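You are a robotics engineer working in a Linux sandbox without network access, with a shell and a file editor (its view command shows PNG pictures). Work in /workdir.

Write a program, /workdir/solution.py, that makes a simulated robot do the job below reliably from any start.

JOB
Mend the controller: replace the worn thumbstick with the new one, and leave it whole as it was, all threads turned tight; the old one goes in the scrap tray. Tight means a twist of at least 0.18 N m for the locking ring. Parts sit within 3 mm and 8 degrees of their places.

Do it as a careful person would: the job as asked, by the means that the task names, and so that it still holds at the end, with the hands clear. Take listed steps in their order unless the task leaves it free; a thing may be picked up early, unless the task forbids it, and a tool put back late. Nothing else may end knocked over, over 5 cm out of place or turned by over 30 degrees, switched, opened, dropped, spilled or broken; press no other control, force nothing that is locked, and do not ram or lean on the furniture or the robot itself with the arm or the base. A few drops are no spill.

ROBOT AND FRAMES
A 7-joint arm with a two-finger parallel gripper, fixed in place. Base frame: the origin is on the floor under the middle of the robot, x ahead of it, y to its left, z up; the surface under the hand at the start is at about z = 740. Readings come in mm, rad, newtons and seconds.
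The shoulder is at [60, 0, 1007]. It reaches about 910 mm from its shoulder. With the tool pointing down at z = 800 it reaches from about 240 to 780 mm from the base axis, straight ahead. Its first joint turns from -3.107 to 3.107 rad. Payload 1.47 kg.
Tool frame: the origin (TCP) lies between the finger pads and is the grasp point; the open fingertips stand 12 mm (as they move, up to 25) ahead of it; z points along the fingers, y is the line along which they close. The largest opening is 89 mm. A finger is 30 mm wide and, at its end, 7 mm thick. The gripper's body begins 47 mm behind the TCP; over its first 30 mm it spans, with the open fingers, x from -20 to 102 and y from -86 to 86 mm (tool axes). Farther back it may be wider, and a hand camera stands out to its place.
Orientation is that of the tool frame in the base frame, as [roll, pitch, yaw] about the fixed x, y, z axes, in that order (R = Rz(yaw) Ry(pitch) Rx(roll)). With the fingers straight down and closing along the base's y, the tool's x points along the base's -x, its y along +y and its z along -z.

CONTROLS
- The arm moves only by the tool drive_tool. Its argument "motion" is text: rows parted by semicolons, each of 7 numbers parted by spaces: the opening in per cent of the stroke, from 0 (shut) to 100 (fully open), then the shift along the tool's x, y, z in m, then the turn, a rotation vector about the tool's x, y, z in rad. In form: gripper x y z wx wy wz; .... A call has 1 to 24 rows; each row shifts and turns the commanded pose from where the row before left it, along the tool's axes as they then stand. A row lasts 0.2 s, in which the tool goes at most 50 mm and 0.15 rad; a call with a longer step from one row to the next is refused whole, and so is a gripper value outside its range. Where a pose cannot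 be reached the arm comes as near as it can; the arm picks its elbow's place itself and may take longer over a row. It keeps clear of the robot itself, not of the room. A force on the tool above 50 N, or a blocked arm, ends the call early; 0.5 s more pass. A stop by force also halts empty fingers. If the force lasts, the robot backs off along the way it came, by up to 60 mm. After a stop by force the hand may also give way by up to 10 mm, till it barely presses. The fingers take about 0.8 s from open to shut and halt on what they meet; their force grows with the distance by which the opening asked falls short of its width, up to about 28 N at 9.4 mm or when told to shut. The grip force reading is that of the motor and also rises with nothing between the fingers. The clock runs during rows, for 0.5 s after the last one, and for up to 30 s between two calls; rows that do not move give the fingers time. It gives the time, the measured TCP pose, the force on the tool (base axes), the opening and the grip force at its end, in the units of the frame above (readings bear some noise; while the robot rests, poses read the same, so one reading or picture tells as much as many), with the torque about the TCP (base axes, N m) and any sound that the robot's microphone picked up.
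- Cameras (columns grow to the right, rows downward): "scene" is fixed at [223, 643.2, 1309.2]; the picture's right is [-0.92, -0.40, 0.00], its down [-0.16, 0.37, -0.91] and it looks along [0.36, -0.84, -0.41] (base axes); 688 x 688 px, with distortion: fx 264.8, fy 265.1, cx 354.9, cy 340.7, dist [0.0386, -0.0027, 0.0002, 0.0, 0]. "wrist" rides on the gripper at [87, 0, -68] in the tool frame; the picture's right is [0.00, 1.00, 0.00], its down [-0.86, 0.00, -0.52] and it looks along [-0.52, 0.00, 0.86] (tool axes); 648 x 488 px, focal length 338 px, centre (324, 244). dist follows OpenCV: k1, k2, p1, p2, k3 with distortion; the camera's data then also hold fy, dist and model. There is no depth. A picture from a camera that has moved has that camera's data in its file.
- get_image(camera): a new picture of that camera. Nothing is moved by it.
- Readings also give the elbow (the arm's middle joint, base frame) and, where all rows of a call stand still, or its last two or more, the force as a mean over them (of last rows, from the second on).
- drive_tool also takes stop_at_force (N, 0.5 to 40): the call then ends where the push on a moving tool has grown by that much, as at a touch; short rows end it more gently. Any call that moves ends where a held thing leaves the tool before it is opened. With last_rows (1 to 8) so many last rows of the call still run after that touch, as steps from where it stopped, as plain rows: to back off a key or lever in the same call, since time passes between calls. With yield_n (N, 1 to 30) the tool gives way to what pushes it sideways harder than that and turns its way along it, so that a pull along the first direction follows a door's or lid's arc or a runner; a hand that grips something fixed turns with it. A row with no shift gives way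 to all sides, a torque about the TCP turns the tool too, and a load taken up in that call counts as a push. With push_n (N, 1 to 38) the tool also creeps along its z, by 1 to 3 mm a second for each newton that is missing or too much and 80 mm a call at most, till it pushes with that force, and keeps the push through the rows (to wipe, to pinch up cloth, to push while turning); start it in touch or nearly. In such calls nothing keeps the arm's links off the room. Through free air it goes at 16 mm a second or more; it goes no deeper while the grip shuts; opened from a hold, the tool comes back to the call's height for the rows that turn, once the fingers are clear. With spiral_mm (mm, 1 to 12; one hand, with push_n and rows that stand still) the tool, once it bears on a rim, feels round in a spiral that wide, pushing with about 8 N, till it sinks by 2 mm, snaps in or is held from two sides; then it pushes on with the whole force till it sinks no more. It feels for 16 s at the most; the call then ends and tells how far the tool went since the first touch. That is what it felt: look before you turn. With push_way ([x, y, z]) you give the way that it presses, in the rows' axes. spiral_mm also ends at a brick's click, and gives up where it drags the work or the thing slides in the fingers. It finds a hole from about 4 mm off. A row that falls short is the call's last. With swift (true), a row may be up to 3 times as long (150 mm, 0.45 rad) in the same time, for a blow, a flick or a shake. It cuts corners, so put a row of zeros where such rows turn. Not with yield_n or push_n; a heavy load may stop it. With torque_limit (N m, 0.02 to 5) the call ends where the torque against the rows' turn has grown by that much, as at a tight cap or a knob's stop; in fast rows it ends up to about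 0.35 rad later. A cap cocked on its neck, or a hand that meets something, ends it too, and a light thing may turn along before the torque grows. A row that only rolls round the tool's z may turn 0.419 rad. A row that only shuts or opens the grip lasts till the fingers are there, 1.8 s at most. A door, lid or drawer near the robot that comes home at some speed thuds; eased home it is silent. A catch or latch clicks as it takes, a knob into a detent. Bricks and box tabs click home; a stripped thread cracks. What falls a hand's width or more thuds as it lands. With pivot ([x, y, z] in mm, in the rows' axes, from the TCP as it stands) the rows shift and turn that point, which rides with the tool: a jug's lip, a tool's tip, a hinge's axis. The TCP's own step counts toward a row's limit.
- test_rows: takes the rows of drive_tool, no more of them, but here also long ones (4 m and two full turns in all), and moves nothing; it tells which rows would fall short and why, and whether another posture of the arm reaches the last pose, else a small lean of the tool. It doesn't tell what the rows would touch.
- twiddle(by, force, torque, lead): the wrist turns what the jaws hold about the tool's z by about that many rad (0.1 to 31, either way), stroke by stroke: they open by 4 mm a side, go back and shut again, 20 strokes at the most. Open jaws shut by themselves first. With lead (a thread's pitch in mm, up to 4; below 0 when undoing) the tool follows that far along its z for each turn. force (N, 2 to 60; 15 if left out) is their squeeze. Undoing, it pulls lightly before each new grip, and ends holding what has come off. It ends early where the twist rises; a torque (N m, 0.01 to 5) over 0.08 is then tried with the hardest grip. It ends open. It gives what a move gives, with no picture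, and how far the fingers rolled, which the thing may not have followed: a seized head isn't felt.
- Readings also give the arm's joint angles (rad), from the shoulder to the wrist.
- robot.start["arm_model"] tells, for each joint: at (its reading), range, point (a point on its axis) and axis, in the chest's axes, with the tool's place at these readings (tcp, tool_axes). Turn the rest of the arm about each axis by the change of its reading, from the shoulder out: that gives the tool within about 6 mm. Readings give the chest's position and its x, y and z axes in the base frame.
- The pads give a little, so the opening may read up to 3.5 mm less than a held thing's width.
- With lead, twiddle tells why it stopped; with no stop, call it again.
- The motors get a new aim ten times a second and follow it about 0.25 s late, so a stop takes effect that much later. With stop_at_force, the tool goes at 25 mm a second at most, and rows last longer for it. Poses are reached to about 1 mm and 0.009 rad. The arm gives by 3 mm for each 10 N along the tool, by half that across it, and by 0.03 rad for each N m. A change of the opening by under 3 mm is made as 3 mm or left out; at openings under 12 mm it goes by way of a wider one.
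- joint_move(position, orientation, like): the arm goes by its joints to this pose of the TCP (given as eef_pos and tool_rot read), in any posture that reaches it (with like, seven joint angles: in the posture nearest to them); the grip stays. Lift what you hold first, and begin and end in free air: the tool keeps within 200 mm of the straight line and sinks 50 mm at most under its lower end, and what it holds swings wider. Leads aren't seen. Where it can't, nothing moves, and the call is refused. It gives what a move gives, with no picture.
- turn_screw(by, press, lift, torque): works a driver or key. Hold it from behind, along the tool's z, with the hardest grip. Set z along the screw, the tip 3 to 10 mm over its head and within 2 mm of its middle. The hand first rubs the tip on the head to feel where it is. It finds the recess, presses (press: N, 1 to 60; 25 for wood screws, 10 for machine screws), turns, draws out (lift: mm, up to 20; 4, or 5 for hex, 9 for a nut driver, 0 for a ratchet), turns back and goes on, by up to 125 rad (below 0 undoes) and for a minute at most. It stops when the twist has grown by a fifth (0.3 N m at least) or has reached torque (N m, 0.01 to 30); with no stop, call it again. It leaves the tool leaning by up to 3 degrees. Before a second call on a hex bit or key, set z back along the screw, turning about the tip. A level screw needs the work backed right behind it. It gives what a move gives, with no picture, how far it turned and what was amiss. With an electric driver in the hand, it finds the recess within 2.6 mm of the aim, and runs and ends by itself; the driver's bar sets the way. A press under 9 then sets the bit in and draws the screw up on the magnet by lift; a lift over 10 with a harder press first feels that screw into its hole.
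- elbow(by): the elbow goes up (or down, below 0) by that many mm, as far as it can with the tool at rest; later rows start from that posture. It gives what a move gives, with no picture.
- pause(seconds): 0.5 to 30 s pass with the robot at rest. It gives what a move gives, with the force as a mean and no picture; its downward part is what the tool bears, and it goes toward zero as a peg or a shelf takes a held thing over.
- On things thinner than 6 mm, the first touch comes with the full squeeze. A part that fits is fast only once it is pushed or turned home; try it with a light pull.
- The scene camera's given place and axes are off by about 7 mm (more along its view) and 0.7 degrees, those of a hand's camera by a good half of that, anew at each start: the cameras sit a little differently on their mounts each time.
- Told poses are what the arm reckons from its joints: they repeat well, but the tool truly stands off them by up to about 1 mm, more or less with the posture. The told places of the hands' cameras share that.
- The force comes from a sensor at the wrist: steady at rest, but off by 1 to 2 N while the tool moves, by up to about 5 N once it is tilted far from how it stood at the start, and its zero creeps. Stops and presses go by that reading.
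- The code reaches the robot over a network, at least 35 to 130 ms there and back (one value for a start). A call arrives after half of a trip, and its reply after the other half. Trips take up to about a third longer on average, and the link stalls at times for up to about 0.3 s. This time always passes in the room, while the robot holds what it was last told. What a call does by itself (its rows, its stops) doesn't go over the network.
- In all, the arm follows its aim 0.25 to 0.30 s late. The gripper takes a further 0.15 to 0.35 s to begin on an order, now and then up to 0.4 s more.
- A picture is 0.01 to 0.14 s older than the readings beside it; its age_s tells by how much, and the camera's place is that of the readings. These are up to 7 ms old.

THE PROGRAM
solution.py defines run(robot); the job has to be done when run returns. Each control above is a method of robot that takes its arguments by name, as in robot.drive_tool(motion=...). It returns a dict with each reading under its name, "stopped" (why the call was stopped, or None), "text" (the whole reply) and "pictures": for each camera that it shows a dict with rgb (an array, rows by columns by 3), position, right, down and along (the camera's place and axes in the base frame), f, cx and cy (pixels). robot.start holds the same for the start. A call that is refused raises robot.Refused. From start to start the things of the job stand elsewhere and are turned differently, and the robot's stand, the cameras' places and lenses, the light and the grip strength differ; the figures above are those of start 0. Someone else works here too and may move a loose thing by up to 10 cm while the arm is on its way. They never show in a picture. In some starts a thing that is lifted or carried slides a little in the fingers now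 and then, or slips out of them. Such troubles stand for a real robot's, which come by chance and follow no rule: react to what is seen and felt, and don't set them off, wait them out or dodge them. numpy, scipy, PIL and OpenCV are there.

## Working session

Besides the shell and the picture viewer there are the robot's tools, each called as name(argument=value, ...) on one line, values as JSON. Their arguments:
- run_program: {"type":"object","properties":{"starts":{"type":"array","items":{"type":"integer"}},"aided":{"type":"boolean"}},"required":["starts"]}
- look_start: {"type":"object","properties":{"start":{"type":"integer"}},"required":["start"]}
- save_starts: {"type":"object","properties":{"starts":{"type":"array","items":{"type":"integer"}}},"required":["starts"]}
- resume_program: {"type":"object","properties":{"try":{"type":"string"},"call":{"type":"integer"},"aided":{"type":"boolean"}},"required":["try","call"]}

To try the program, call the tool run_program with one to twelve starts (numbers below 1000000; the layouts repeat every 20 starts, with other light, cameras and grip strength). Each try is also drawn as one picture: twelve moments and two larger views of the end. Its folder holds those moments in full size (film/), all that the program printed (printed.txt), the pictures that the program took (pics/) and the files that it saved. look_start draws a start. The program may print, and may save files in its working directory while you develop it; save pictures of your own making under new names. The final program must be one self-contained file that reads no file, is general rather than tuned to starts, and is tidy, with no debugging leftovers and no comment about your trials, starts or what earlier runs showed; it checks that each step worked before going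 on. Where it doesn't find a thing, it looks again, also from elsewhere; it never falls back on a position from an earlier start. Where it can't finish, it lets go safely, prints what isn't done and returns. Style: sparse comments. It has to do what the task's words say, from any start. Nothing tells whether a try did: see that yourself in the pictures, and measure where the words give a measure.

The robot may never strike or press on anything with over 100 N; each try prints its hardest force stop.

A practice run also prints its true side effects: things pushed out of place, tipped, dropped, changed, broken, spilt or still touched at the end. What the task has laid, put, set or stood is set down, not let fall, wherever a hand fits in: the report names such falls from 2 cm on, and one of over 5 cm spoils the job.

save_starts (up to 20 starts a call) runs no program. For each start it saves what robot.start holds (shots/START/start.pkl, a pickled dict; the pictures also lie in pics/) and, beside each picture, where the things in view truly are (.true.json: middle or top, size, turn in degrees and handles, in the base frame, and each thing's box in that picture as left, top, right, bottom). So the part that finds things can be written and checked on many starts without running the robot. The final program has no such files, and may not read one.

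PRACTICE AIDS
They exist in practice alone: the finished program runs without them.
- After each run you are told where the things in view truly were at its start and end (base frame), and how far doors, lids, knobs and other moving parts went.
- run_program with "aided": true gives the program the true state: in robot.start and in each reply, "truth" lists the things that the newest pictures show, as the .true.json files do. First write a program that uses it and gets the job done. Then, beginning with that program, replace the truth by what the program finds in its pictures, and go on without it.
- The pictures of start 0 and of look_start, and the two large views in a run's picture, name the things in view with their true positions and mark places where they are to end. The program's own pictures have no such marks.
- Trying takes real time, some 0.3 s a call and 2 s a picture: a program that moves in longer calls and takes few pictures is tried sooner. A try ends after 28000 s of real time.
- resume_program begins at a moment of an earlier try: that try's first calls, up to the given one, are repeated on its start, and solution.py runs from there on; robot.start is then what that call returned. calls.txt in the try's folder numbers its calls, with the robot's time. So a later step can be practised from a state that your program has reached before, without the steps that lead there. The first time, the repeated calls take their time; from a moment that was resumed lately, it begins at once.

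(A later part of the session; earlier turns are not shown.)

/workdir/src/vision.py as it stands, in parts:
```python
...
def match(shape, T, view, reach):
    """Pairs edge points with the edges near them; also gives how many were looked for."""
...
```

```bash
cd /workdir && cat > dev/story.sh <<'E'
#!/bin/bash
# story.sh RUN [from-regex] [n]
sed -n "/${2:-PLAN}/,\$p" /workdir/runs/$1/log.txt | awk '/ pic /{p=$3; next} /STOP/&&!/torque/{print "    stop", $1, $3,$4,$5, substr($0,match($0,/ e \[/),22); next} /^   #/{next} /^  see|seated|scrapped/{print "p" p, $0; next} {print}' | sed 's/array//g; s/thumbstick/stick/; s/locking //; s/face //' | tr -s ' ' | cut -c1-${4:-150} | head -${3:-40}
E
chmod +x dev/story.sh; grep -H -E 'PLAN|PROVOKED' runs/022_start*/log.txt | sed 's/runs.022_//; s/.log.txt//; s/\.[0-9]\{5,\}//g' | awk -F: '{k=$1; $1=""; a[k]=a[k] $0} END{for(k in a) print k, a[k]}' | sort -V | cut -c1-190; echo; dev/story.sh 022_start11 PROVOKED 60
```

```text
start0  PLAN {('face plate', 'off')  225, ('new thumbstick', 'on')  260} PROVOKED [441.4 148.6 853. ] PROVOKED [627.5 131.4 852.4]
start1  PLAN {('face plate', 'off')  265, ('face plate', 'on')  198} PROVOKED [554.6 336.6 809. ]
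start2  PLAN {('locking ring', 'off')  210, ('locking ring', 'on')  281} PROVOKED [617.1  82.8 852.5]
start3  PLAN {('worn thumbstick', 'off')  144, ('new thumbstick', 'on')  180} PROVOKED [628.   89.7 870. ] PROVOKED [589.6 308.  853. ]
start4  PLAN {('worn thumbstick', 'off')  239, ('new thumbstick', 'on')  221} PROVOKED [674.7 -62.6 889.7] PROVOKED [573.  216.4 852.5]
start5  PLAN {('locking ring', 'off')  251, ('face plate', 'on')  325} PROVOKED [571.8  12.8 800.1] PROVOKED [675.6 151.1 841. ]
start6  PLAN {('locking ring', 'off')  302, ('face plate', 'on')  250} PROVOKED [574.3 232.9 853.8]
start7  PLAN {('worn thumbstick', 'off')  325, ('locking ring', 'on')  279} PROVOKED [724.5 -71.3 851.7] PROVOKED [724.3 148.9 836.9]
start8  PLAN {('worn thumbstick', 'off')  117, ('new thumbstick', 'on')  281} PROVOKED [626.1 112.3 868.4] PROVOKED [624.7 163.5 854.7]
start9  PLAN {('locking ring', 'off')  126, ('locking ring', 'on')  53} PROVOKED [570.7 163.1 852.1] PROVOKED [465.3 308.8 824.1]
start10  PLAN {('face plate', 'off')  324, ('locking ring', 'on')  271} PROVOKED [624.2  63.1 853.4]
start11  PLAN {('worn thumbstick', 'off')  314, ('locking ring', 'on')  295} PROVOKED [724.8 -35.6 873.3] PROVOKED [726.4 201.6 820.9]

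PROVOKED [724.8 -35.6 873.3]
!! scrap worn stick Dropped 
PICK worn stick
p15 see worn stick False [0.0] ('[724.8 -36.3 740.3] y0.0 t0.0', 'ERR [ 8.8 -141.3 -0.1] yaw 32.0 tilt 0.0/0')
HUNT worn stick
p19 see worn stick True [0.98] ('[716.4 105.2 739.6] y56.6 t0.5', 'ERR [ 0.4 0.1 -0.8] yaw -1.4 tilt 0.5/0')
p20 see worn stick True [0.87] ('[716.5 105. 739.5] y58.1 t1.0', 'ERR [ 0.3 -0.2 -0.9] yaw 0.1 tilt 1.0/0')
 hold worn stick [] (([ 0.5, 0. , -0.9]), 'ERR [-0. 0.2 -0.1] yaw 0.1 tilt 1.0/1')
SCRAP worn stick
 stop #112 [725.5, -22.7, 783.8] e [ 0.5 -0. 13.3] F 
p22 is_scrapped True [] [726. -22.]
 = scrap True
PICK new stick
p23 see new stick True [1.0] ('[667.7 363.8 740.5] y57.8 t0.5', 'ERR [ 0.6 -0.3 -3.9] yaw -1.2 tilt 0.5/0')
p24 see new stick True [0.82] ('[667.1 363.6 742.1] y58.6 t0.8', 'ERR [ 0.1 -0.6 -2.3] yaw -0.4 tilt 0.8/0')
 hold new stick [] (([1.9, 0. , 2. ]), 'ERR [ 0.6 -0.3 -0.1] yaw -0.4 tilt 0.8/1')
INSERT new stick
PARK new stick
p25 see_in_hand True [0.96] (([2.2, 0.9, 2.2]), ([29., 0.]), 'ERR [ 0.4 0.1 -0.5] yaw -0.4 tilt 1.2/1')
 stop #131 [540.5, 300.9, 779.2] e [ 0.3 -0.1 13.1] F 
p26 see new stick True [1.0] ('[550.4 306.4 738.9] y58.5 t0.9', 'ERR [ 1.2 0.2 -1.5] yaw -0.5 tilt 0.9/0')
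 = park True
 = insert False
PICK new stick
p27 see new stick True [0.99] ('[549.4 305.3 738.6] y58.4 t0.5', 'ERR [ 0.4 -0.8 -1.8] yaw -0.6 tilt 0.5/0')
p28 see new stick True [0.97] ('[549.9 305.7 739.7] y58.5 t0.5', 'ERR [ 0.9 -0.5 -0.7] yaw -0.5 tilt 0.5/0')
 hold new stick [] (([ 0.8, 0. , -1.1]), 'ERR [ 1. 0.1 -0.1] yaw -0.5 tilt 0.5/0')
INSERT new stick
p29 see_in_hand True [0.83] (([ 0.7, 0.5, -1. ]), ([-0.6, -0.2]), 'ERR [0.9 0.2 0.6] yaw -0.5 tilt 0.5/0')
p29 see_controller True [0.77] ('[725.8 201. 770.3] y1.6 t0.0', [687.0, 200.0, 763.0], -88.0)
p30 see_in_hand True [0.93] (([ 0.8, 0.2, -0.8]), ([-1.4, -0.1]), 'ERR [ 0.7 -0.3 0.4] yaw -0.0 tilt 0.8/1')
FEEL_IN
 = feel_in True
p31 is_seated new stick True [0.97] ('[ 0.6 -0.1 0.4] y0.7 t0.8', 'ERR [1.3 0.2 0.7] yaw 1.2 tilt 0.8/0')
 = insert True
PICK plate
p32 see plate True [0.97] ('[524.7 194.4 740.2] y3.6 t0.2', 'ERR [0.7 0.4 0.2] yaw 0.6 tilt 0.2/0')
p33 see plate True [0.87] ('[524.6 194.4 740.2] y3.5 t0.3', 'ERR [0.6 0.5 0.2] yaw 0.5 tilt 0.3/0')
 hold plate [] (([-0.1, -0. , 0.2]), 'ERR [0.4 0.6 0.3] yaw 0.5 tilt 0.3/0')
INSERT plate
p34 see_in_hand True [0.8] (([-0.8, 0.2, -0.5]), ([-0.2, -0.5]), 'ERR [ 1.1 -0.2 0.3] yaw -0.8 tilt 1.0/0')
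p34 see_controller True [0.55] ('[725.8 201.2 770.3] y1.2 t0.0', [687.0, 200.0, 763.0], -88.0)
p35 see_in_hand True [0.92] (([-0.5, 0.6, -0.2]), ([-0.3, -0.5]), 'ERR [ 0.9 0.1 -0.3] yaw -0.6 tilt 0.3/1')
FEEL_IN
 stop #172 [726.2, 202.0, 806.7] e [0.9 0.1 3.5] F [-0
 = feel_in True
p36 is_seated plate True [0.78] ('[ 0.7 -0.1 -0.5] y0.6 t0.2', 'ERR [ 0.5 0.1 -0.2] yaw -0.3 tilt 0.2/0')
 = insert True
PICK ring
p37 see ring True [0.93] ('[620.9 62.1 740.1] y-70.0 t0.4', 'ERR [0.9 0.1 0.3] yaw 0.0 tilt 0.4/0')
p38 see ring True [0.92] ('[621.2 62.7 741.1] y-65.3 t0.1', 'ERR [1.2 0.7 1.3] yaw 0.0 tilt 0.1/0')
 hold ring [] (([-0.2, 0. , -0.5]), 'ERR [-0.2 -0.1 0.5] yaw 0.0 tilt 0.1/0')
INSERT ring
p39 see_in_hand True [0.77] (([ 0.1, 0.5, -0.1]), ([-0.1, 0.1]), 'ERR [0.3 0.4 0.2] yaw 0.0 tilt 0.3/0')
p39 see_controller True [0.79] ('[726.5 201.5 770.3] y1.5 t0.0', [687.0, 200.0, 763.0], -88.0)
PROVOKED [726.4 201.6 820.9]
!! insert ring Dropped 
PICK ring
p40 see ring True [0.0, 0.0, 0.4, 0.98] ('[724.8 200.9 775.5] y0.0 t0.7', 'ERR [0.9 0.8 0.7] yaw 0.0 tilt 0.7/0')
p41 see ring True [0.98] ('[725.1 200.9 775.6] y0.0 t1.0', 'ERR [1.1 0.8 0.8] yaw 0.0 tilt 1.0/0')
```

```bash
cd /workdir && dev/story.sh 022_start11 'PROVOKED .726' 16; sed -n '/PROVOKED .726/,$p' runs/022_start11/log.txt | sed -n 12,20p | cut -c1-150; echo ---- 10; dev/story.sh 022_start10 PROVOKED 16; echo ---- 9;  dev/story.sh 022_start9 'PROVOKED' 12;  dev/story.sh 022_start9 'PROVOKED .465' 14; echo ---- 8; dev/story.sh 022_start8 'PROVOKED .624' 32; echo ---- 0; dev/story.sh 022_start0 'PROVOKED .627' 14; echo --- 3; dev/story.sh 022_start3 PROVOKED 14; echo --- 7; dev/story.sh 022_start7 PROVOKED 12
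```

```text
PROVOKED [726.4 201.6 820.9]
!! insert ring Dropped 
PICK ring
p40 see ring True [0.0, 0.0, 0.4, 0.98] ('[724.8 200.9 775.5] y0.0 t0.7', 'ERR [0.9 0.8 0.7] yaw 0.0 tilt 0.7/0')
p41 see ring True [0.98] ('[725.1 200.9 775.6] y0.0 t1.0', 'ERR [1.1 0.8 0.8] yaw 0.0 tilt 1.0/0')
p42 see ring True [0.94] ('[725.2 200.5 775.1] y0.7 t0.2', 'ERR [1.2 0.5 0.3] yaw 0.0 tilt 0.2/0')
 hold ring [] (([ 0., -0., 0.]), 'ERR [-0.1 0.5 0.3] yaw 0.0 tilt 0.2/0')
INSERT ring
p43 see_in_hand True [0.56, 0.56] (([0.2, 0.7, 0.2]), ([-1.2, -0. ]), 'ERR [1.1 0.4 0.4] yaw 0.0 tilt 0.9/0')
p43 see_controller False [0.0] ('[726.5 201.5 770.3] y1.5 t0.0', [688.0, 166.0, 818.0], -89.0)
p44 see_in_hand True [0.7, 0.7] (([0. , 0.5, 0.1]), ([-0.9, -0.3]), 'ERR [ 1.4 -0.2 0.4] yaw 0.0 tilt 0.9/0')
p44 see_controller False [0.0] ('[726.5 201.5 770.3] y1.5 t0.0', [668.0, 175.0, 817.0], -118.0)
p45 see_in_hand True [0.74, 0.73] (([-0.1, 0.4, -0.1]), ([-0.7, -0.1]), 'ERR [ 0.7 -0.1 0.5] yaw 0.0 tilt 0.3/0')
p45 see_controller False [0.0] ('[726.5 201.5 770.3] y1.5 t0.0', [724.0, 138.0, 818.0], -55.0)
PARK ring
p46 see_in_hand True [0.72, 0.72] (([-0.2, 0.3, -0.1]), ([-0.8, 0. ]), 'ERR [ 0.5 -0.4 -0. ] yaw 0.0 tilt 0.2/1')
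   #196 pic 41
  see locking ring True [0.98] ('[725.1 200.9 775.6] y0.0 t1.0', 'ERR [1.1 0.8 0.8] yaw 0.0 tilt 1.0/0')
   #197 t307 [726.2, 199.9, 832.7] [3.141, -0.002, 1.579] e [ 1.1 -0.9  0.6] F [-0.6, 0.2, -0.5] T [-0.01, -0.09, 0.0] w 72.4 
   #198 t309 [724.3, 201.0, 810.4] [-3.138, -0.002, 1.571] e [-0.8  0.2  0.3] F [-0.3, 0.3, 0.0] T [-0.04, -0.05, 0.0] w 72.4 stop_at_force=5 
   #199 t312 [724.8, 200.5, 799.3] [3.141, 0.007, 1.58] e [-0.3 -0.3 -0.8] F [-0.7, 0.5, -0.2] T [-0.06, -0.11, 0.0] w 72.4 stop_at_force=5 
   #200 pic 42
  see locking ring True [0.94] ('[725.2 200.5 775.1] y0.7 t0.2', 'ERR [1.2 0.5 0.3] yaw 0.0 tilt 0.2/0')
   #201 t314 [724.9, 200.6, 799.6] [3.141, 0.007, 1.58] e [-0.2 -0.2 -0.5] F [-0.63, 0.4, -0.07] T [-0.05, -0.14, 0.0] w 56.4 
  hold locking ring  [] (array([ 0., -0.,  0.]), 'ERR [-0.1  0.5  0.3] yaw 0.0 tilt 0.2/0')
---- 10
PROVOKED [624.2 63.1 853.4]
!! insert ring Dropped 
PICK ring
p28 see ring True [0.0, 0.95, 0.95, 0.37, 0.39] ('[567.7 18.9 756.9] y0.8 t170.7', 'ERR [-0.2 -1.1 0.7] yaw 0.0 tilt 170.7/171')
p29 see ring True [0.9] ('[568.1 18.8 757.7] y2.0 t170.0', 'ERR [ 0.1 -1.1 1.6] yaw 0.0 tilt 170.0/171')
p30 see ring True [0.84] ('[568.1 19.6 758.9] y7.0 t170.1', 'ERR [ 0.1 -0.4 2.8] yaw 0.0 tilt 170.1/171')
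 hold ring [] (([ 0.5, -0. , -0.1]), 'ERR [-0. -0.4 1.8] yaw 0.0 tilt 170.1/171')
INSERT ring
PARK ring
p31 see_in_hand True [0.99] (([ 0.4, 0.2, -0.2]), ([10.1, -0.4]), 'ERR [ 0.2 -2.3 0.7] yaw 0.0 tilt 100.3/101')
 stop #166 [519.3, 214.1, 775.7] e [-0.3 0. 13.9] F 
p32 see ring True [0.34, 0.91, 0.7, 0.86, 0.36] ('[538.9 261. 751.1] y3.6 t179.1', 'ERR [ 0.9 0.1 -1.1] yaw 0.0 tilt 179.1/180')
 = park True
 = insert False
PICK ring
p33 see ring True [0.85] ('[538.7 259.7 752.7] y-4.4 t179.0', 'ERR [ 0.7 -1.2 0.5] yaw 0.0 tilt 179.0/180')
---- 9
PROVOKED [570.7 163.1 852.1]
!! park ring Dropped 
PICK ring
p6 see ring False [0.0] ('[570.6 163.4 740.4] y0.0 t0.0', 'ERR [ 104.6 -145.6 0.6] yaw 0.0 tilt 0.0/180')
HUNT ring
p9 see ring False [0.0, 0.0, 0.0, 0.0, 0.0, 0.0, 0.0, 0.0] ('[774.6 217.1 773.2] y11.1 t2.6', 'ERR [308.3 -92.1 33.4] yaw 0.0 tilt 2.6/180')
HUNT ring
p14 see ring False [0.12, 0.28, 0.0, 0.26] ('[794.1 207.8 761.2] y4.4 t11.3', 'ERR [ 329.3 -100.9 21.3] yaw 0.0 tilt 11.3/180')
HUNT ring
p20 see ring True [0.95] ('[466. 309. 753.] y2.9 t179.8', 'ERR [-0. 0.1 0.8] yaw 0.0 tilt 179.8/180')
p21 see ring True [0.92] ('[465.9 309. 753.5] y0.7 t179.1', 'ERR [-0.1 0.1 1.3] yaw 0.0 tilt 179.1/180')
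 hold ring [] (([-0.2, 0. , 0.5]), 'ERR [0.2 0.1 1.3] yaw 0.0 tilt 179.1/180')
PROVOKED [465.3 308.8 824.1]
!! park ring Dropped 
PICK ring
p22 see ring True [0.62, 0.9] ('[461.9 308. 752.5] y3.4 t179.6', 'ERR [-0. 0. 0.3] yaw 0.0 tilt 179.6/180')
p23 see ring True [0.91] ('[462. 307.9 753.6] y3.2 t179.0', 'ERR [ 0. -0. 1.4] yaw 0.0 tilt 179.0/180')
 hold ring [] (([ 0.4, -0. , -0.2]), 'ERR [ 0.2 -0. 1.4] yaw 0.0 tilt 179.0/180')
PARK ring
p24 see_in_hand True [0.93] (([ 0.3, -0.5, -0.3]), ([ 1.2, -0.2]), 'ERR [-1.2 -0.9 -0.2] yaw 0.0 tilt 108.8/110')
 stop #108 [511.1, 209.6, 773.7] e [ 0.7 -0.4 12. ] F 
p25 see ring True [0.35, 0.98, 0.98, 0.99, 0.36] ('[525.7 249.4 756.3] y1.7 t179.5', 'ERR [-1.2 -3.5 4.1] yaw 0.0 tilt 179.5/180')
 = park False
PICK ring
p26 see ring True [0.94] ('[526.6 252.7 753.3] y1.7 t179.9', 'ERR [-0.3 -0.3 1.1] yaw 0.0 tilt 179.9/180')
p27 see ring True [0.91] ('[526.8 252.7 753.7] y-1.0 t179.1', 'ERR [-0.2 -0.2 1.5] yaw 0.0 tilt 179.1/180')
---- 8
PROVOKED [624.7 163.5 854.7]
!! insert new stick Dropped 
PICK new stick
p22 see new stick True [0.0, 1.0, 1.0, 0.3, 0.15, 0.29, 1.0, 1.0] ('[634.7 101.7 747.3] y52.6 t92.7', 'ERR [-0.3 -3.6 -2.4] yaw -13.4 tilt 92.7/94')
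p23 see new stick True [0.89] ('[635.1 104.1 748.9] y61.9 t93.2', 'ERR [ 0.1 -1.2 -0.9] yaw -4.1 tilt 93.2/94')
p24 see new stick True [0.71, 0.73, 0.3, 0.38] ('[635.3 104.6 749. ] y67.1 t93.3', 'ERR [ 0.4 -0.7 -0.9] yaw 1.1 tilt 93.3/94')
 hold new stick [] (([-0.5, 0. , 3.3]), 'ERR [ 0.1 -0.6 -0.9] yaw 1.1 tilt 93.3/94')
INSERT new stick
PARK new stick
p25 see_in_hand True [0.96] (([-0.9, 0.6, 3.2]), ([57.1, -0.4]), 'ERR [ 0.6 -1.9 -1.4] yaw 0.3 tilt 24.9/25')
 stop #142 [407.1, 201.2, 772.8] e [ 0.6 -0.1 12.3] F 
p26 see new stick True [0.62, 0.99, 0.99, 0.04, 0.99] ('[407.7 200.7 740.1] y78.9 t0.4', 'ERR [ 0.6 -1.3 -0.3] yaw -0.1 tilt 0.4/0')
 = park True
 = insert False
PICK new stick
p27 see new stick True [0.99] ('[407.5 201.1 740.4] y79.1 t0.2', 'ERR [ 0.5 -0.9 -0. ] yaw 0.1 tilt 0.2/0')
p28 see new stick True [0.99] ('[407.3 200.8 740.4] y79.2 t0.2', 'ERR [ 0.4 -1.2 0. ] yaw 0.2 tilt 0.2/0')
 hold new stick [] (([-0.3, -0. , 0. ]), 'ERR [ 0.3 -1.5 -0.4] yaw 0.2 tilt 0.2/0')
INSERT new stick
p29 see_in_hand True [0.94] (([-0.5, -0.2, -0.1]), ([ 0.1, -0. ]), 'ERR [ 0.1 -1.4 -0.2] yaw 0.2 tilt 0.2/0')
p29 see_controller True [0.86] ('[624.3 198.4 770. ] y1.6 t0.0', [586.0, 199.0, 763.0], -89.0)
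p30 see_in_hand True [0.91] (([ 0.3, -0.5, 0.2]), ([1.5, 0.1]), 'ERR [ 0.2 -1.8 0.2] yaw -0.1 tilt 1.6/0')
FEEL_IN
 stop #165 [609.3, 187.7, 818.6] e [-20.5 -10.1 10.9]
 stop #168 [607.7, 188.1, 818.2] e [-22.1 -9.8 10.5]
 stop #173 [608.3, 189.7, 818.3] e [-21.6 -8.2 10.6]
 stop #176 [607.8, 189.5, 818.3] e [-22. -8.4 10.6]
 stop #179 [608.0, 189.3, 818.7] e [-21.8 -8.6 11. ]
 = feel_in False
p31 see_in_hand True [0.95] (([ 0.1, -0.1, 0.3]), ([ 0.5, -0. ]), 'ERR [ 0.9 -1.7 -0. ] yaw -0.1 tilt 1.8/2')
FEEL_IN
 stop #184 [607.9, 190.1, 818.6] e [-21.5 -8.2 10.9]
---- 0
PROVOKED [627.5 131.4 852.4]
!! insert new stick Dropped 
PICK new stick
p22 see new stick True [0.0, 0.0, 0.34, 0.45, 0.26, 0.41, 0.25, 0.24] ('[636.2 158.4 767.6] y110.6 t92.0', 'ERR [ -5.7 -12. -13.9] yaw 1.6 tilt 92.0/9
p23 see new stick True [0.11, 0.87, 0.37, 0.67, 0.0, 0.3, 0.0, 0.31] ('[629.9 194.2 750.4] y108.0 t92.0', 'ERR [-13.4 23.6 -31.1] yaw -1.0 tilt 92.0/9
p24 see new stick True [0.5, 0.58, 0.47, 0.59, 0.4, 0.28, 0.6, 0.23] ('[620.5 175.5 770.3] y1.5 t179.4', 'ERR [-23.7 19.5 -25.3] yaw -17.5 tilt 179.4/
p25 see new stick True [0.12, 0.23, 0.17, 0.24, 0.2, 0.28, 0.35, 0.28] ('[629. 156. 787.1] y-173.7 t94.3', 'ERR [-0.6 1.6 5. ] yaw -12.7 tilt 94.3/97'
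p26 see new stick True [0.33, 0.19, 0.34, 0.3, 0.57, 0.72, 0.61, 0.61] ('[552.1 174. 787.4] y3.3 t177.6', 'ERR [-92.5 17.9 -8.2] yaw -15.7 tilt 177.6/
p27 see new stick True [0.0, 0.23, 0.2, 0.21, 0.2, 0.34, 0.88, 0.0] ('[652.7 126.9 770.8] y-0.7 t179.5', 'ERR [ 8.6 -29.2 -24.8] yaw -19.7 tilt 179.5/
p28 see new stick True [0.3, 0.26, 0.47, 0.44, 0.07, 0.43, 0.2, 0.31] ('[629.5 152.1 779.8] y132.4 t90.5', 'ERR [-0.1 -1.3 -1.3] yaw 23.4 tilt 90.5/97
p29 see new stick True [0.28, 0.0, 0.23, 0.24, 0.67, 0.48, 0.42, 0.44] ('[617.2 159.7 765.9] y119.8 t92.1', 'ERR [-16. -6.2 -15.6] yaw 10.8 tilt 92.1/
p30 see new stick False [0.07, 0.03, 0.3, 0.0, 0.39, 0.39, 0.25, 0.27] ('[617.2 159.7 765.9] y119.8 t92.1', 'ERR [-16. -6.2 -15.6] yaw 10.8 tilt 92.1/
HUNT new stick
p33 see new stick True [0.36, 0.0, 0.0, 0.3, 0.27, 0.07, 0.34, 0.43] ('[622. 152.1 765.9] y-45.0 t91.9', 'ERR [-30.3 8.1 -15.6] yaw 26.0 tilt 91.9/97'
--- 3
PROVOKED [628. 89.7 870. ]
!! scrap worn stick Dropped 
PICK worn stick
p14 see worn stick True [0.0, 0.83, 0.39, 0.34] ('[633.2 111.5 749.6] y-79.9 t92.8', 'ERR [ 0.5 -0.3 -0.1] yaw 23.1 tilt 92.8/94')
p15 see worn stick True [0.84] ('[632.3 110.4 747.8] y-97.3 t94.0', 'ERR [-0.2 -1.5 -2.2] yaw 5.7 tilt 94.0/94')
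 stop #95 [638.8, 134.4, 773.0] e [ 0.5 -0.2 6. ] F 
p16 see worn stick True [0.84] ('[631.7 110.8 748.2] y-102.7 t94.8', 'ERR [-0.8 -1.1 -2.1] yaw 0.3 tilt 94.8/94')
 stop #103 [637.4, 135.5, 773.3] e [-0.4 0.5 6.3] F 
p17 see worn stick True [0.75, 0.81, 0.82, 0.54, 0.79, 0.3, 0.32] ('[632.6 111.8 749.2] y-110.3 t91.4', 'ERR [ 0. 0. -0.1] yaw -7.3 tilt 91.4/94')
 stop #111 [638.8, 136.8, 772.9] e [0.3 0.7 5.2] F [-0
p18 see worn stick True [0.78] ('[632.6 111.6 749.3] y-134.6 t90.6', 'ERR [-0. -0.2 0.2] yaw -31.6 tilt 90.6/94')
 stop #119 [638.1, 136.1, 773.1] e [-0.3 0.2 5. ] F 
p19 see worn stick True [0.82] ('[632.3 111. 747.5] y-120.3 t91.1', 'ERR [-0.1 -0.9 -1.8] yaw -17.3 tilt 91.1/94')
 stop #127 [638.8, 134.8, 773.0] e [ 0.2 -0.4 6. ] F 
--- 7
PROVOKED [724.5 -71.3 851.7]
!! scrap worn stick Dropped 
PICK worn stick
p15 see worn stick True [0.0, 0.9, 0.9] ('[734.3 9.3 750.4] y166.0 t94.6', 'ERR [-1.1 0.2 0.2] yaw 8.0 tilt 94.6/94')
p16 see worn stick True [0.87] ('[734.6 9.4 749.8] y169.7 t94.7', 'ERR [-0.8 0.3 -0.4] yaw 11.7 tilt 94.7/94')
 stop #97 [758.5, 0.6, 789.7] e [ 0.5 -0.1 12.8] F 
p17 see worn stick True [0.87] ('[734.4 9.8 749.6] y169.9 t95.3', 'ERR [-1. 0.7 -0.7] yaw 11.9 tilt 95.3/94')
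 stop #104 [757.9, 1.4, 789.8] e [ 0.2 0.3 12.9] F 
p18 see worn stick True [0.92] ('[735.2 9.1 750.4] y157.5 t94.3', 'ERR [-0.1 -0.1 0.3] yaw -0.5 tilt 94.3/94')
 stop #111 [759.2, -0.1, 789.6] e [ 0.7 -0.4 12. ] F 
p19 see worn stick True [0.95] ('[735.3 9. 749.8] y152.3 t93.0', 'ERR [-0.1 -0.2 -0. ] yaw -5.7 tilt 93.0/94')
 stop #118 [758.6, 0.1, 789.7] e [-0.1 0. 12.2] F 
```

```bash
cd /workdir && cat src/vision.py
```

```text
from contextlib import suppress
from dataclasses import dataclass
from itertools import chain, product

import cv2
import numpy as np
from scipy.spatial.transform import Rotation

# Lengths are in mm, poses are 4 x 4 matrices.

# ---------------------------------------------------------------- shapes

OPEN, HIDDEN, ORANGE, DARK, WHITE, TAN, BLUE, BLACK, SHELL, GREEN, FRAME, RED = range(12)
COLOUR = np.array([
    [0.72, 0.72, 0.72], [0.0, 0.0, 0.0], [0.95, 0.56, 0.29], [0.36, 0.39, 0.44],
    [1.1, 1.14, 1.2], [0.79, 0.74, 0.61], [0.27, 0.44, 0.78], [0.17, 0.18, 0.19],
    [0.8, 0.84, 0.9], [0.14, 0.28, 0.21], [0.24, 0.25, 0.26], [0.86, 0.29, 0.28]])
COLOURFUL = np.isin(range(12), (ORANGE, TAN, BLUE, GREEN, RED))

# A shape is a list of prisms: (material, bottom, top, outline, hole or None).
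# An outline is a circle (x, y, radius) or a rectangle (x, y, half x, half y).
RING = [(ORANGE, 0, 8.5, (0, 0, 28.1), (0, 0, 25.8)),
        (ORANGE, 8.5, 11.45, (0, 0, 28.1), (0, 0, 21.65)),
        (ORANGE, 11.45, 12.35, (0, 0, 27.25), (0, 0, 21.65))]
PLATE = [(DARK, 0, 3.15, (0, 0, 20.5), None),
         (DARK, 3.15, 4.65, (0, 0, 24.3), None),
         (DARK, 4.65, 14.7, (0, 0, 21.2), None),
         (DARK, 14.7, 15.7, (0, 0, 20.4), None),
         (HIDDEN, 14.7, 15.8, (5, 0, 9.6), None),
         (WHITE, 15.7, 17.9, (-12.1, 7.05, 4.05), None),
         (WHITE, 15.7, 17.9, (-12.1, -7.05, 4.05), None)]
NECK = [(HIDDEN, -20, -0.2, (0, 0, 30), None),
        (SHELL, -0.1, 0, (0, 0, 28), (0, 0, 21.5)),
        (SHELL, 0, 7.7, (0, 0, 24.1), (0, 0, 21.75)),
        (GREEN, -0.1, 0, (0, 0, 21.5), None),
        (FRAME, 0, 4.3, (5, 0, 11.65, 11.65), (5, 0, 9.65, 9.65)),
        (HIDDEN, 0, 2, (-13, 7.5, 3.5), None),
        (HIDDEN, 0, 2, (-13, -7.5, 3.5), None)]


def stick_shape(base, cap):
    return [(base, 0, 10.5, (0, 0, 8.9, 8.9), None),
            (cap, 10.5, 21.6, (0, 0, 5.65), None),
            (cap, 21.6, 28.4, (0, 0, 7.8), None),
            (cap, 28.4, 29.2, (0, 0, 7.05), None)]


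def shifted(shape, x, z):
    def move(outline):
        return outline and (outline[0] + x, *outline[1:])
    return [(m, lo + z, hi + z, move(outer), move(hole)) for m, lo, hi, outer, hole in shape]


def tip_ahead(width):
    return float(np.interp(width, [0, 16, 27, 43, 49, 57, 65, 76, 89],
                           [24.2, 25.1, 25.2, 23.8, 23, 21.6, 20, 16.8, 12.2]))


def finger_shape(width):
    tip = tip_ahead(width)
    return [prism for side in (-1, 1) for prism in (
        (HIDDEN, tip - 38, tip + 0.7, (0, side * (width / 2 + 4), 12, 4.3), None),
        (HIDDEN, -60, tip - 19, (0, side * (width / 2 + 20), 16, 14), None))]


# ---------------------------------------------------------------- poses

def pose(position=(0, 0, 0), turn=(0, 0, 0)):
    T = np.eye(4)
    T[:3, :3] = Rotation.from_rotvec(turn).as_matrix()
    T[:3, 3] = position
    return T


def apply(T, points):
    return points @ T[:3, :3].T + T[:3, 3]


def moved(T, shift):
    T = T.copy()
    T[:3, 3] += shift
    return T


def yaw_of(T):
    return np.arctan2(T[1, 0], T[0, 0])


def tilt_of(T):
    return np.degrees(np.arccos(np.clip(T[2, 2], -1, 1)))


inv = np.linalg.inv


# ---------------------------------------------------------------- edge fitting

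class View:
    """A wrist picture, scaled so that the table is neutral grey of value 1."""

    def __init__(self, picture, tool, width, grey, mount):
        self.image = cv2.GaussianBlur(picture['rgb'].astype(np.float32), (0, 0), 0.7) / grey
        self.told = np.eye(4)
        self.told[:3] = np.transpose([picture[k] for k in ('right', 'down', 'along', 'position')])
        self.camera = self.told @ mount
        self.f, self.centre = picture['f'], np.array([picture['cx'], picture['cy']]) - 0.5
        self.tool = tool
        self.screens = [(finger_shape(width), tool)]

    def project(self, points, camera=None):
        q = apply(inv(self.camera if camera is None else camera), points)
        return self.centre + self.f * q[..., :2] / q[..., 2:]

    def rays(self, pixels):
        q = (np.asarray(pixels, float) - self.centre) / self.f
        return np.concatenate([q, np.ones_like(q[..., :1])], -1) @ self.camera[:3, :3].T

    def on_level(self, pixels, z):
        d, eye = self.rays(pixels), self.camera[:3, 3]
        return eye + d * (z - eye[2]) / d[..., 2:]

    def sample(self, pixels):
        return cv2.remap(self.image, pixels.astype(np.float32), None, cv2.INTER_LINEAR,
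                         borderMode=cv2.BORDER_REPLICATE)


def slab(origin, d, low, high):
    d = np.where(abs(d) < 1e-9, 1e-9, d)
    a, b = (low - origin) / d, (high - origin) / d
    return np.minimum(a, b), np.maximum(a, b)


def crossing(eye, d, outline):
    """Where rays enter and leave an endless prism."""
    x, y = eye[0] - outline[0], eye[1] - outline[1]
    if len(outline) == 4:
        a = slab(x, d[:, 0], -outline[2], outline[2])
        b = slab(y, d[:, 1], -outline[3], outline[3])
        return np.maximum(a[0], b[0]), np.minimum(a[1], b[1])
    a = d[:, 0] ** 2 + d[:, 1] ** 2 + 1e-12
    mid = -(x * d[:, 0] + y * d[:, 1]) / a
    gap = mid ** 2 - (x * x + y * y - outline[2] ** 2) / a
    half = np.sign(gap) * np.sqrt(abs(gap))
    return mid - half, mid + half


def materials(view, scene, pixels):
    """The material that each pixel should show."""
    rays = view.rays(pixels)
    depth, label = np.full(len(rays), np.inf), np.full(len(rays), OPEN)
    for shape, T in scene:
        eye, d = apply(inv(T), view.camera[:3, 3]), rays @ T[:3, :3]
        for material, low, high, outline, hole in shape:
            a, b = slab(eye[2], d[:, 2], low, high), crossing(eye, d, outline)
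            enter, leave = np.maximum(a[0], b[0]), np.minimum(a[1], b[1])
            if hole:
                c = crossing(eye, d, hole)
                enter = np.where((c[0] < enter) & (enter < c[1]), c[1], enter)
            hit = (enter < leave) & (enter < depth) & (enter > 0)
            depth[hit], label[hit] = enter[hit], material
    return label


def wire(shape, eye, spacing):
    """Points and tangents along all lines of a shape that may show as edges."""
    points, tangents = [], []

    def line(a, b):
        a, b = np.array(a, float), np.array(b, float)
        n = int(np.linalg.norm(b - a) / spacing)
        points.append(a + (b - a) * (np.arange(n)[:, None] + 0.5) / max(n, 1))
        tangents.append(np.tile((b - a) / np.linalg.norm(b - a), (n, 1)))

    for material, low, high, *outlines in shape:
        for x, y, *size in filter(None, outlines if material != HIDDEN else ()):
            if len(size) == 2:
                posts = [(x + i * size[0], y + j * size[1]) for i, j in ((1, 1), (-1, 1), (-1, -1), (1, -1))]
                for z in (low, high):
                    for k in range(4):
                        line((*posts[k - 1], z), (*posts[k], z))
            else:
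                a = np.linspace(0, 2 * np.pi, int(2 * np.pi * size[0] / spacing), endpoint=False)
                for z in (low, high):
                    points.append(np.c_[x + size[0] * np.cos(a), y + size[0] * np.sin(a), 0 * a + z])
                    tangents.append(np.c_[-np.sin(a), np.cos(a), 0 * a])
                facing = np.arctan2(eye[1] - y, eye[0] - x)
                aside = np.arccos(min(1, size[0] / (np.hypot(eye[0] - x, eye[1] - y) + 1e-9)))
                posts = [(x + size[0] * np.cos(facing + s), y + size[0] * np.sin(facing + s))
                         for s in (-aside, aside)]
            for post in posts:
                line((*post, low), (*post, high))
    return np.vstack(points), np.vstack(tangents)


def edges(shape, T, view, spacing=1.0):
    """Visible borders between materials: points, picture normals and colour weights."""
    points, tangents = wire(shape, apply(inv(T), view.camera[:3, 3]), spacing)
    pixels = view.project(apply(T, points))
    along = view.project(apply(T, points + 0.1 * tangents)) - pixels
    normals = along[:, ::-1] * [1, -1] / (np.linalg.norm(along, axis=1)[:, None] + 1e-9)
    probes = np.vstack([pixels + s * normals for s in (-2, -0.03, 0.03, 2)])
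    far_a, a, b, far_b = materials(view, [(shape, T)] + view.screens, probes).reshape(4, -1)
    size = np.array(view.image.shape[1::-1])
    keep = ((a != b) & (a == far_a) & (b == far_b) & (a != HIDDEN) & (b != HIDDEN)
            & (pixels > 4).all(1) & (pixels < size - 5).all(1))
    a, b = a[keep], b[keep]
    step = COLOUR[b] - COLOUR[a]
    weights = step - (0.85 * (COLOURFUL[a] | COLOURFUL[b]) * step.mean(1))[:, None]
    weights /= (weights * step).sum(1, keepdims=True)
    return points[keep], normals[keep], weights


def contrast(view, pixels, normals, weights, half):
    """The colour step across each edge, as a share of the expected step."""
    step = view.sample(pixels + half * normals) - view.sample(pixels - half * normals)
    return (step * weights).sum(-1)


def search(shape, T, view, shifts):
    """The best of the given shifts of a pose, with its score from 0 to 1."""
    points, normals, weights = edges(shape, T, view, 2.0)
    if len(points) < 8:
        return 0.0, T
    pixels = view.project(apply(T, points) + shifts[:, None])
    scores = np.clip(contrast(view, pixels, normals, weights, 2.0) / 0.6, -0.3, 1).mean(1)
    return scores.max(), moved(T, shifts[scores.argmax()])


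def match(shape, T, view, reach):
    """Pairs edge points with the edges near them; also gives how many were looked for."""
    points, normals, weights = edges(shape, T, view)
    if not len(points):
        return points, normals, normals, 0
    pixels = view.project(apply(T, points))
    steps = np.arange(-reach - 0.5, reach + 0.6, 0.5)
    c = contrast(view, pixels + steps[:, None, None] * normals, normals, weights, 1.0)
    peaks = (c[1:-1] >= c[:-2]) & (c[1:-1] > c[2:]) & (c[1:-1] > 0.1)
    rank = peaks * np.minimum(c[1:-1], 0.5) / (1 + (steps[1:-1, None] / reach) ** 2)
    k, i = rank.argmax(0) + 1, np.arange(len(points))
    left, mid, right = c[k - 1, i], c[k, i], c[k + 1, i]
    offset = steps[k] + 0.25 * (right - left) / np.maximum(2 * mid - left - right, 1e-6)
    found = peaks.any(0)
    return points[found], normals[found], (pixels + offset[:, None] * normals)[found], len(points)


def solve(residual, x, spread, scale):
    """Robust least squares, with a prior of the given spread about zero."""
    for _ in range(4):
        r = residual(x * spread)
        J = np.transpose([(residual((x + 1e-3 * e) * spread) - r) / 1e-3 for e in np.eye(len(x))])
        JW = J.T / (1 + (r / scale) ** 2) ** 2
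        x = x - np.linalg.solve(JW @ J + np.eye(len(x)), JW @ r + x)
    return x


def misfit(view, T, pairs, camera=None):
    points, normals, seen, _ = pairs
    return ((view.project(apply(T, points), camera) - seen) * normals).sum(1)


def fit(shape, guess, view, spread):
    """Refines a pose; gives the share of the edges that agree with it, and the pose."""
    def unpack(v):
        return pose(guess[:3, 3] + v[:3], v[3:]) @ moved(guess, -guess[:3, 3])

    x, spread = np.zeros(6), np.array(spread)
    for reach in (5, 4, 3, 2, 2):
        pairs = match(shape, unpack(x * spread), view, reach)
        x = solve(lambda v: misfit(view, unpack(v), pairs), x, spread, reach / 2)
    T = unpack(x * spread)
    return np.sum(abs(misfit(view, T, pairs)) < 1) / max(30, pairs[3]), T


def grid(first, second, reach, step):
    ticks = np.arange(-reach, reach + 0.1, step)
    return (ticks[:, None, None] * first + ticks[:, None] * second).reshape(-1, 3)


def best_fit(shape, guesses, view, shifts, spread, tries=3):
    found = sorted((search(shape, T, view, shifts) for T in guesses), key=lambda f: -f[0])
    fits = [fit(shape, T, view, spread) for score, T in found[:tries] if score > 0.2]
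    return max(fits, key=lambda f: f[0], default=(0.0, None))


def keep_depth(T, before, view, point):
    """One picture tells little along the line of sight: a pose that has hardly moved keeps its distance."""
    sight = apply(before, point) - view.camera[:3, 3]
    shift = apply(T, point) - apply(before, point)
    along = sight * (shift @ sight) / (sight @ sight)
    return moved(T, -along) if np.linalg.norm(along) < 5 and np.linalg.norm(shift - along) < 3 else T


def settle(T, view, levels):
    """Slides an upright pose along the line of sight onto the level that it nearly stands on."""
    rise = min((level - T[2, 3] for level in levels), key=lambda rise: abs(rise - 0.4))
    sight = apply(T, 10 * Z) - view.camera[:3, 3]
    return moved(T, sight * rise / sight[2]) if abs(rise) < 2.6 and tilt_of(T) < 4 else T


def calibrate(shape, sightings, level):
    """The camera's true place on the hand, from views of one upright thing at a known level."""
    pairs = [match(shape, T, view, 2) for view, T in sightings]
    x, y = np.mean([T[:2, 3] for _, T in sightings], 0)
    start = pose([x, y, level], [0, 0, yaw_of(sightings[-1][1])])
    spread = np.array([5, 5, 8, 0.007, 0.007, 0.007, 10, 10, 0.1])

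    def unpack(v):
        return pose(v[:3], v[3:6]), start @ pose([v[6], v[7], 0], [0, 0, v[8]])

    def residual(v):
        mount, T = unpack(v)
        return np.concatenate([misfit(view, T, p, view.told @ mount) for (view, _), p in zip(sightings, pairs)])

    x = np.zeros(9)
    for scale in (100, 5, 1):
        x = solve(residual, x, spread, scale)
    return (*unpack(x * spread), np.median(abs(residual(x * spread))))


# ---------------------------------------------------------------- finding things

TRAY_FLOOR = 4.0
CELL = 2.0
FLOOR_PLAN = np.stack(np.meshgrid(np.arange(100, 1000, CELL), np.arange(-700, 700, CELL), indexing='ij'), -1)
X, Y, Z = np.eye(3)


def from_above(view, z):
    """The picture laid on the floor plan at that height, black where nothing is seen."""
    points = np.dstack([FLOOR_PLAN, np.full(FLOOR_PLAN.shape[:2], z)])
    pixels = view.project(points)
    ahead = (points - view.camera[:3, 3]) @ view.camera[:3, 2] > 1
    seen = ahead & (pixels > 0).all(-1) & (pixels < view.image.shape[1::-1]).all(-1)
    return view.sample(np.where(seen[..., None], pixels, 0)) * seen[..., None]


def tint(colour):
    """Red over green and green over blue, as logarithms."""
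    return -np.diff(np.log(colour + 0.1), axis=-1)


def looks_like(colour, material, strictness=0.0):
    own, light = tint(COLOUR[material]), colour.mean(-1) / COLOUR[material].mean()
    if not COLOURFUL[material]:
        return (np.linalg.norm(tint(colour) - own, axis=-1) < 0.085) & (light > 0.3) & (light < 1.9 - 0.8 * strictness)
    along, aside = np.moveaxis(tint(colour) @ [[own[0], -own[1]], [own[1], own[0]]] / (own @ own), -1, 0)
    return (along > 0.42 + 0.45 * strictness) & (along < 1.8) & (abs(aside) < 0.1 + 0.3 * along)


def outlines(mask):
    contours = cv2.findContours(mask.astype(np.uint8), cv2.RETR_LIST, cv2.CHAIN_APPROX_SIMPLE)[0]
    return [FLOOR_PLAN[c[:, 0, 1], c[:, 0, 0]].astype(np.float32) for c in contours]


def spots(part, view, level):
    """Middles of the patches that have about the part's colours and size."""
    plan, found = from_above(view, level + part.height / 2), []
    main = FLOOR_PLAN[looks_like(plan, part.colours[0])]
    for material, strictness in product(part.colours, (0, 0.5, 1)):
        share = cv2.GaussianBlur(looks_like(plan, material, strictness).astype(np.float32), (0, 0), 1)
        for outline in outlines(share > 0.4):
            middle, radius = cv2.minEnclosingCircle(outline)
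            if (0.25 < radius / part.size < 1.2 and all(np.hypot(*(middle - f)) > 6 for f in found)
                    and np.sum(np.hypot(*(main - middle).T) < part.size) * CELL ** 2 > 0.1 * part.size ** 2):
                found.append(np.array(middle))
    return found


def coloured_as(part, T, view):
    """Whether the picture shows the part's main colour where it should."""
    ticks = np.linspace(-1, 1, 31) * (0.6 * part.size + 12)
    across = (ticks[:, None, None] * view.camera[:3, 0] + ticks[:, None] * view.camera[:3, 1]).reshape(-1, 3)
    pixels = view.project(apply(T, Z * part.height / 2) + across)
    own = materials(view, [(part.shape, T)] + view.screens, pixels) == part.colours[0]
    return own.sum() > 5 and looks_like(view.sample(pixels[None, own]), part.colours[0]).mean() > 0.3


def find(part, view, level, near=(0, 0), radius=np.inf):
    """Poses of the part on about that level, the likeliest first."""
    found = [best_fit(part.shape, [moved(T, [*p, level]) for T in part.rests], view,
                      grid(X, Y, 13.5, 1.5), [5, 5, 4, 0.03, 0.03, 0.2])
             for p in spots(part, view, level) if np.hypot(*(p - near[:2])) < radius]
    return sorted(((q, T) for q, T in found if q > AGREE and coloured_as(part, T, view)), key=lambda f: -f[0])


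def find_tray(view, table):
    """The shape and pose of the red tray's floor, if the tray is in full view."""
    tints = tint(from_above(view, table + 18))
    for outline in outlines((tints[..., 0] > 0.45) & (tints[..., 1] < 0.3)):
        middle, size, angle = cv2.minAreaRect(outline)
        if 75 < min(size) < 125 and 95 < max(size) < 150:
            return ([(RED, -3, -1, (0, 0, size[0] / 2, size[1] / 2), None)],
                    pose([*middle, table + TRAY_FLOOR], np.radians(angle) * Z))
    return None


def bare_table(view, table):
    plan = from_above(view, table)
    light = cv2.GaussianBlur(plan.mean(-1), (0, 0), 1)
    rough = cv2.morphologyEx(np.log(light + 0.1), cv2.MORPH_GRADIENT, np.ones((3, 3)))
    plain = (abs(tint(plan)) < 0.1).all(-1) & (light > 0.5) & (rough < 0.08)
    _, labels, stats, _ = cv2.connectedComponentsWithStats(plain.astype(np.uint8), connectivity=4)
    return plain & (labels == stats[:, cv2.CC_STAT_AREA][1:].argmax() + 1 if plain.any() else plain)


# ---------------------------------------------------------------- the parts

AGREE = 0.5


def turns(step, span=360):
    return [pose(turn=np.radians(a) * Z) for a in range(0, span, step)]


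@dataclass(eq=False)
class Part:
    name: str
    shape: list
    colours: tuple
    size: float
    height: float
    rests: list                 # the ways in which it can lie on a level
    width: float = 0.0          # between the pads
    waist: float = 0.0          # height at which it is gripped
    bite: float = 0.0           # how far the fingertips reach past the waist
    entry: float = 0.0          # height over its place from which it may touch
    place: tuple = (0, 0, 0)    # on the controller, from the middle of the circuit board
    period: float = 0.0         # of its symmetry; 0 if it is round
    pose: np.ndarray = None


def make_stick(name, base, cap):
    lying = pose([-12, 0, 9], np.radians(92) * Y)
    on_cap = pose([0, 0, 29.2], np.pi * X)
    rests = turns(15, 90) + [T @ lying for T in turns(15)] + [T @ on_cap for T in turns(30, 90)]
    return Part(name, stick_shape(base, cap), (base, cap), 22, 18, rests,
                width=15.6, waist=25, bite=10, entry=7, place=(5, 0, 0.4), period=np.pi / 2)


def make_parts():
    ring = Part('locking ring', RING, (ORANGE,), 57, 12, [pose(), pose([0, 0, 12.35], np.pi * X)],
                width=56, waist=6, bite=3.3, entry=12, place=(0, 0, 1))
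    plate = Part('face plate', PLATE, (DARK,), 46, 20, turns(15),
                 width=42.3, waist=11, bite=3.8, entry=26, place=(0, 0, 5), period=2 * np.pi)
    new = make_stick('new thumbstick', BLUE, BLACK)
    worn = make_stick('worn thumbstick', TAN, TAN)
    whole = Part('controller', assembly([worn, plate, ring]), (ORANGE,), 57, 16, turns(15))
    return ring, plate, new, worn, whole


def assembly(parts):
    return NECK + [prism for part in parts for prism in shifted(part.shape, part.place[0], part.place[2])]
```

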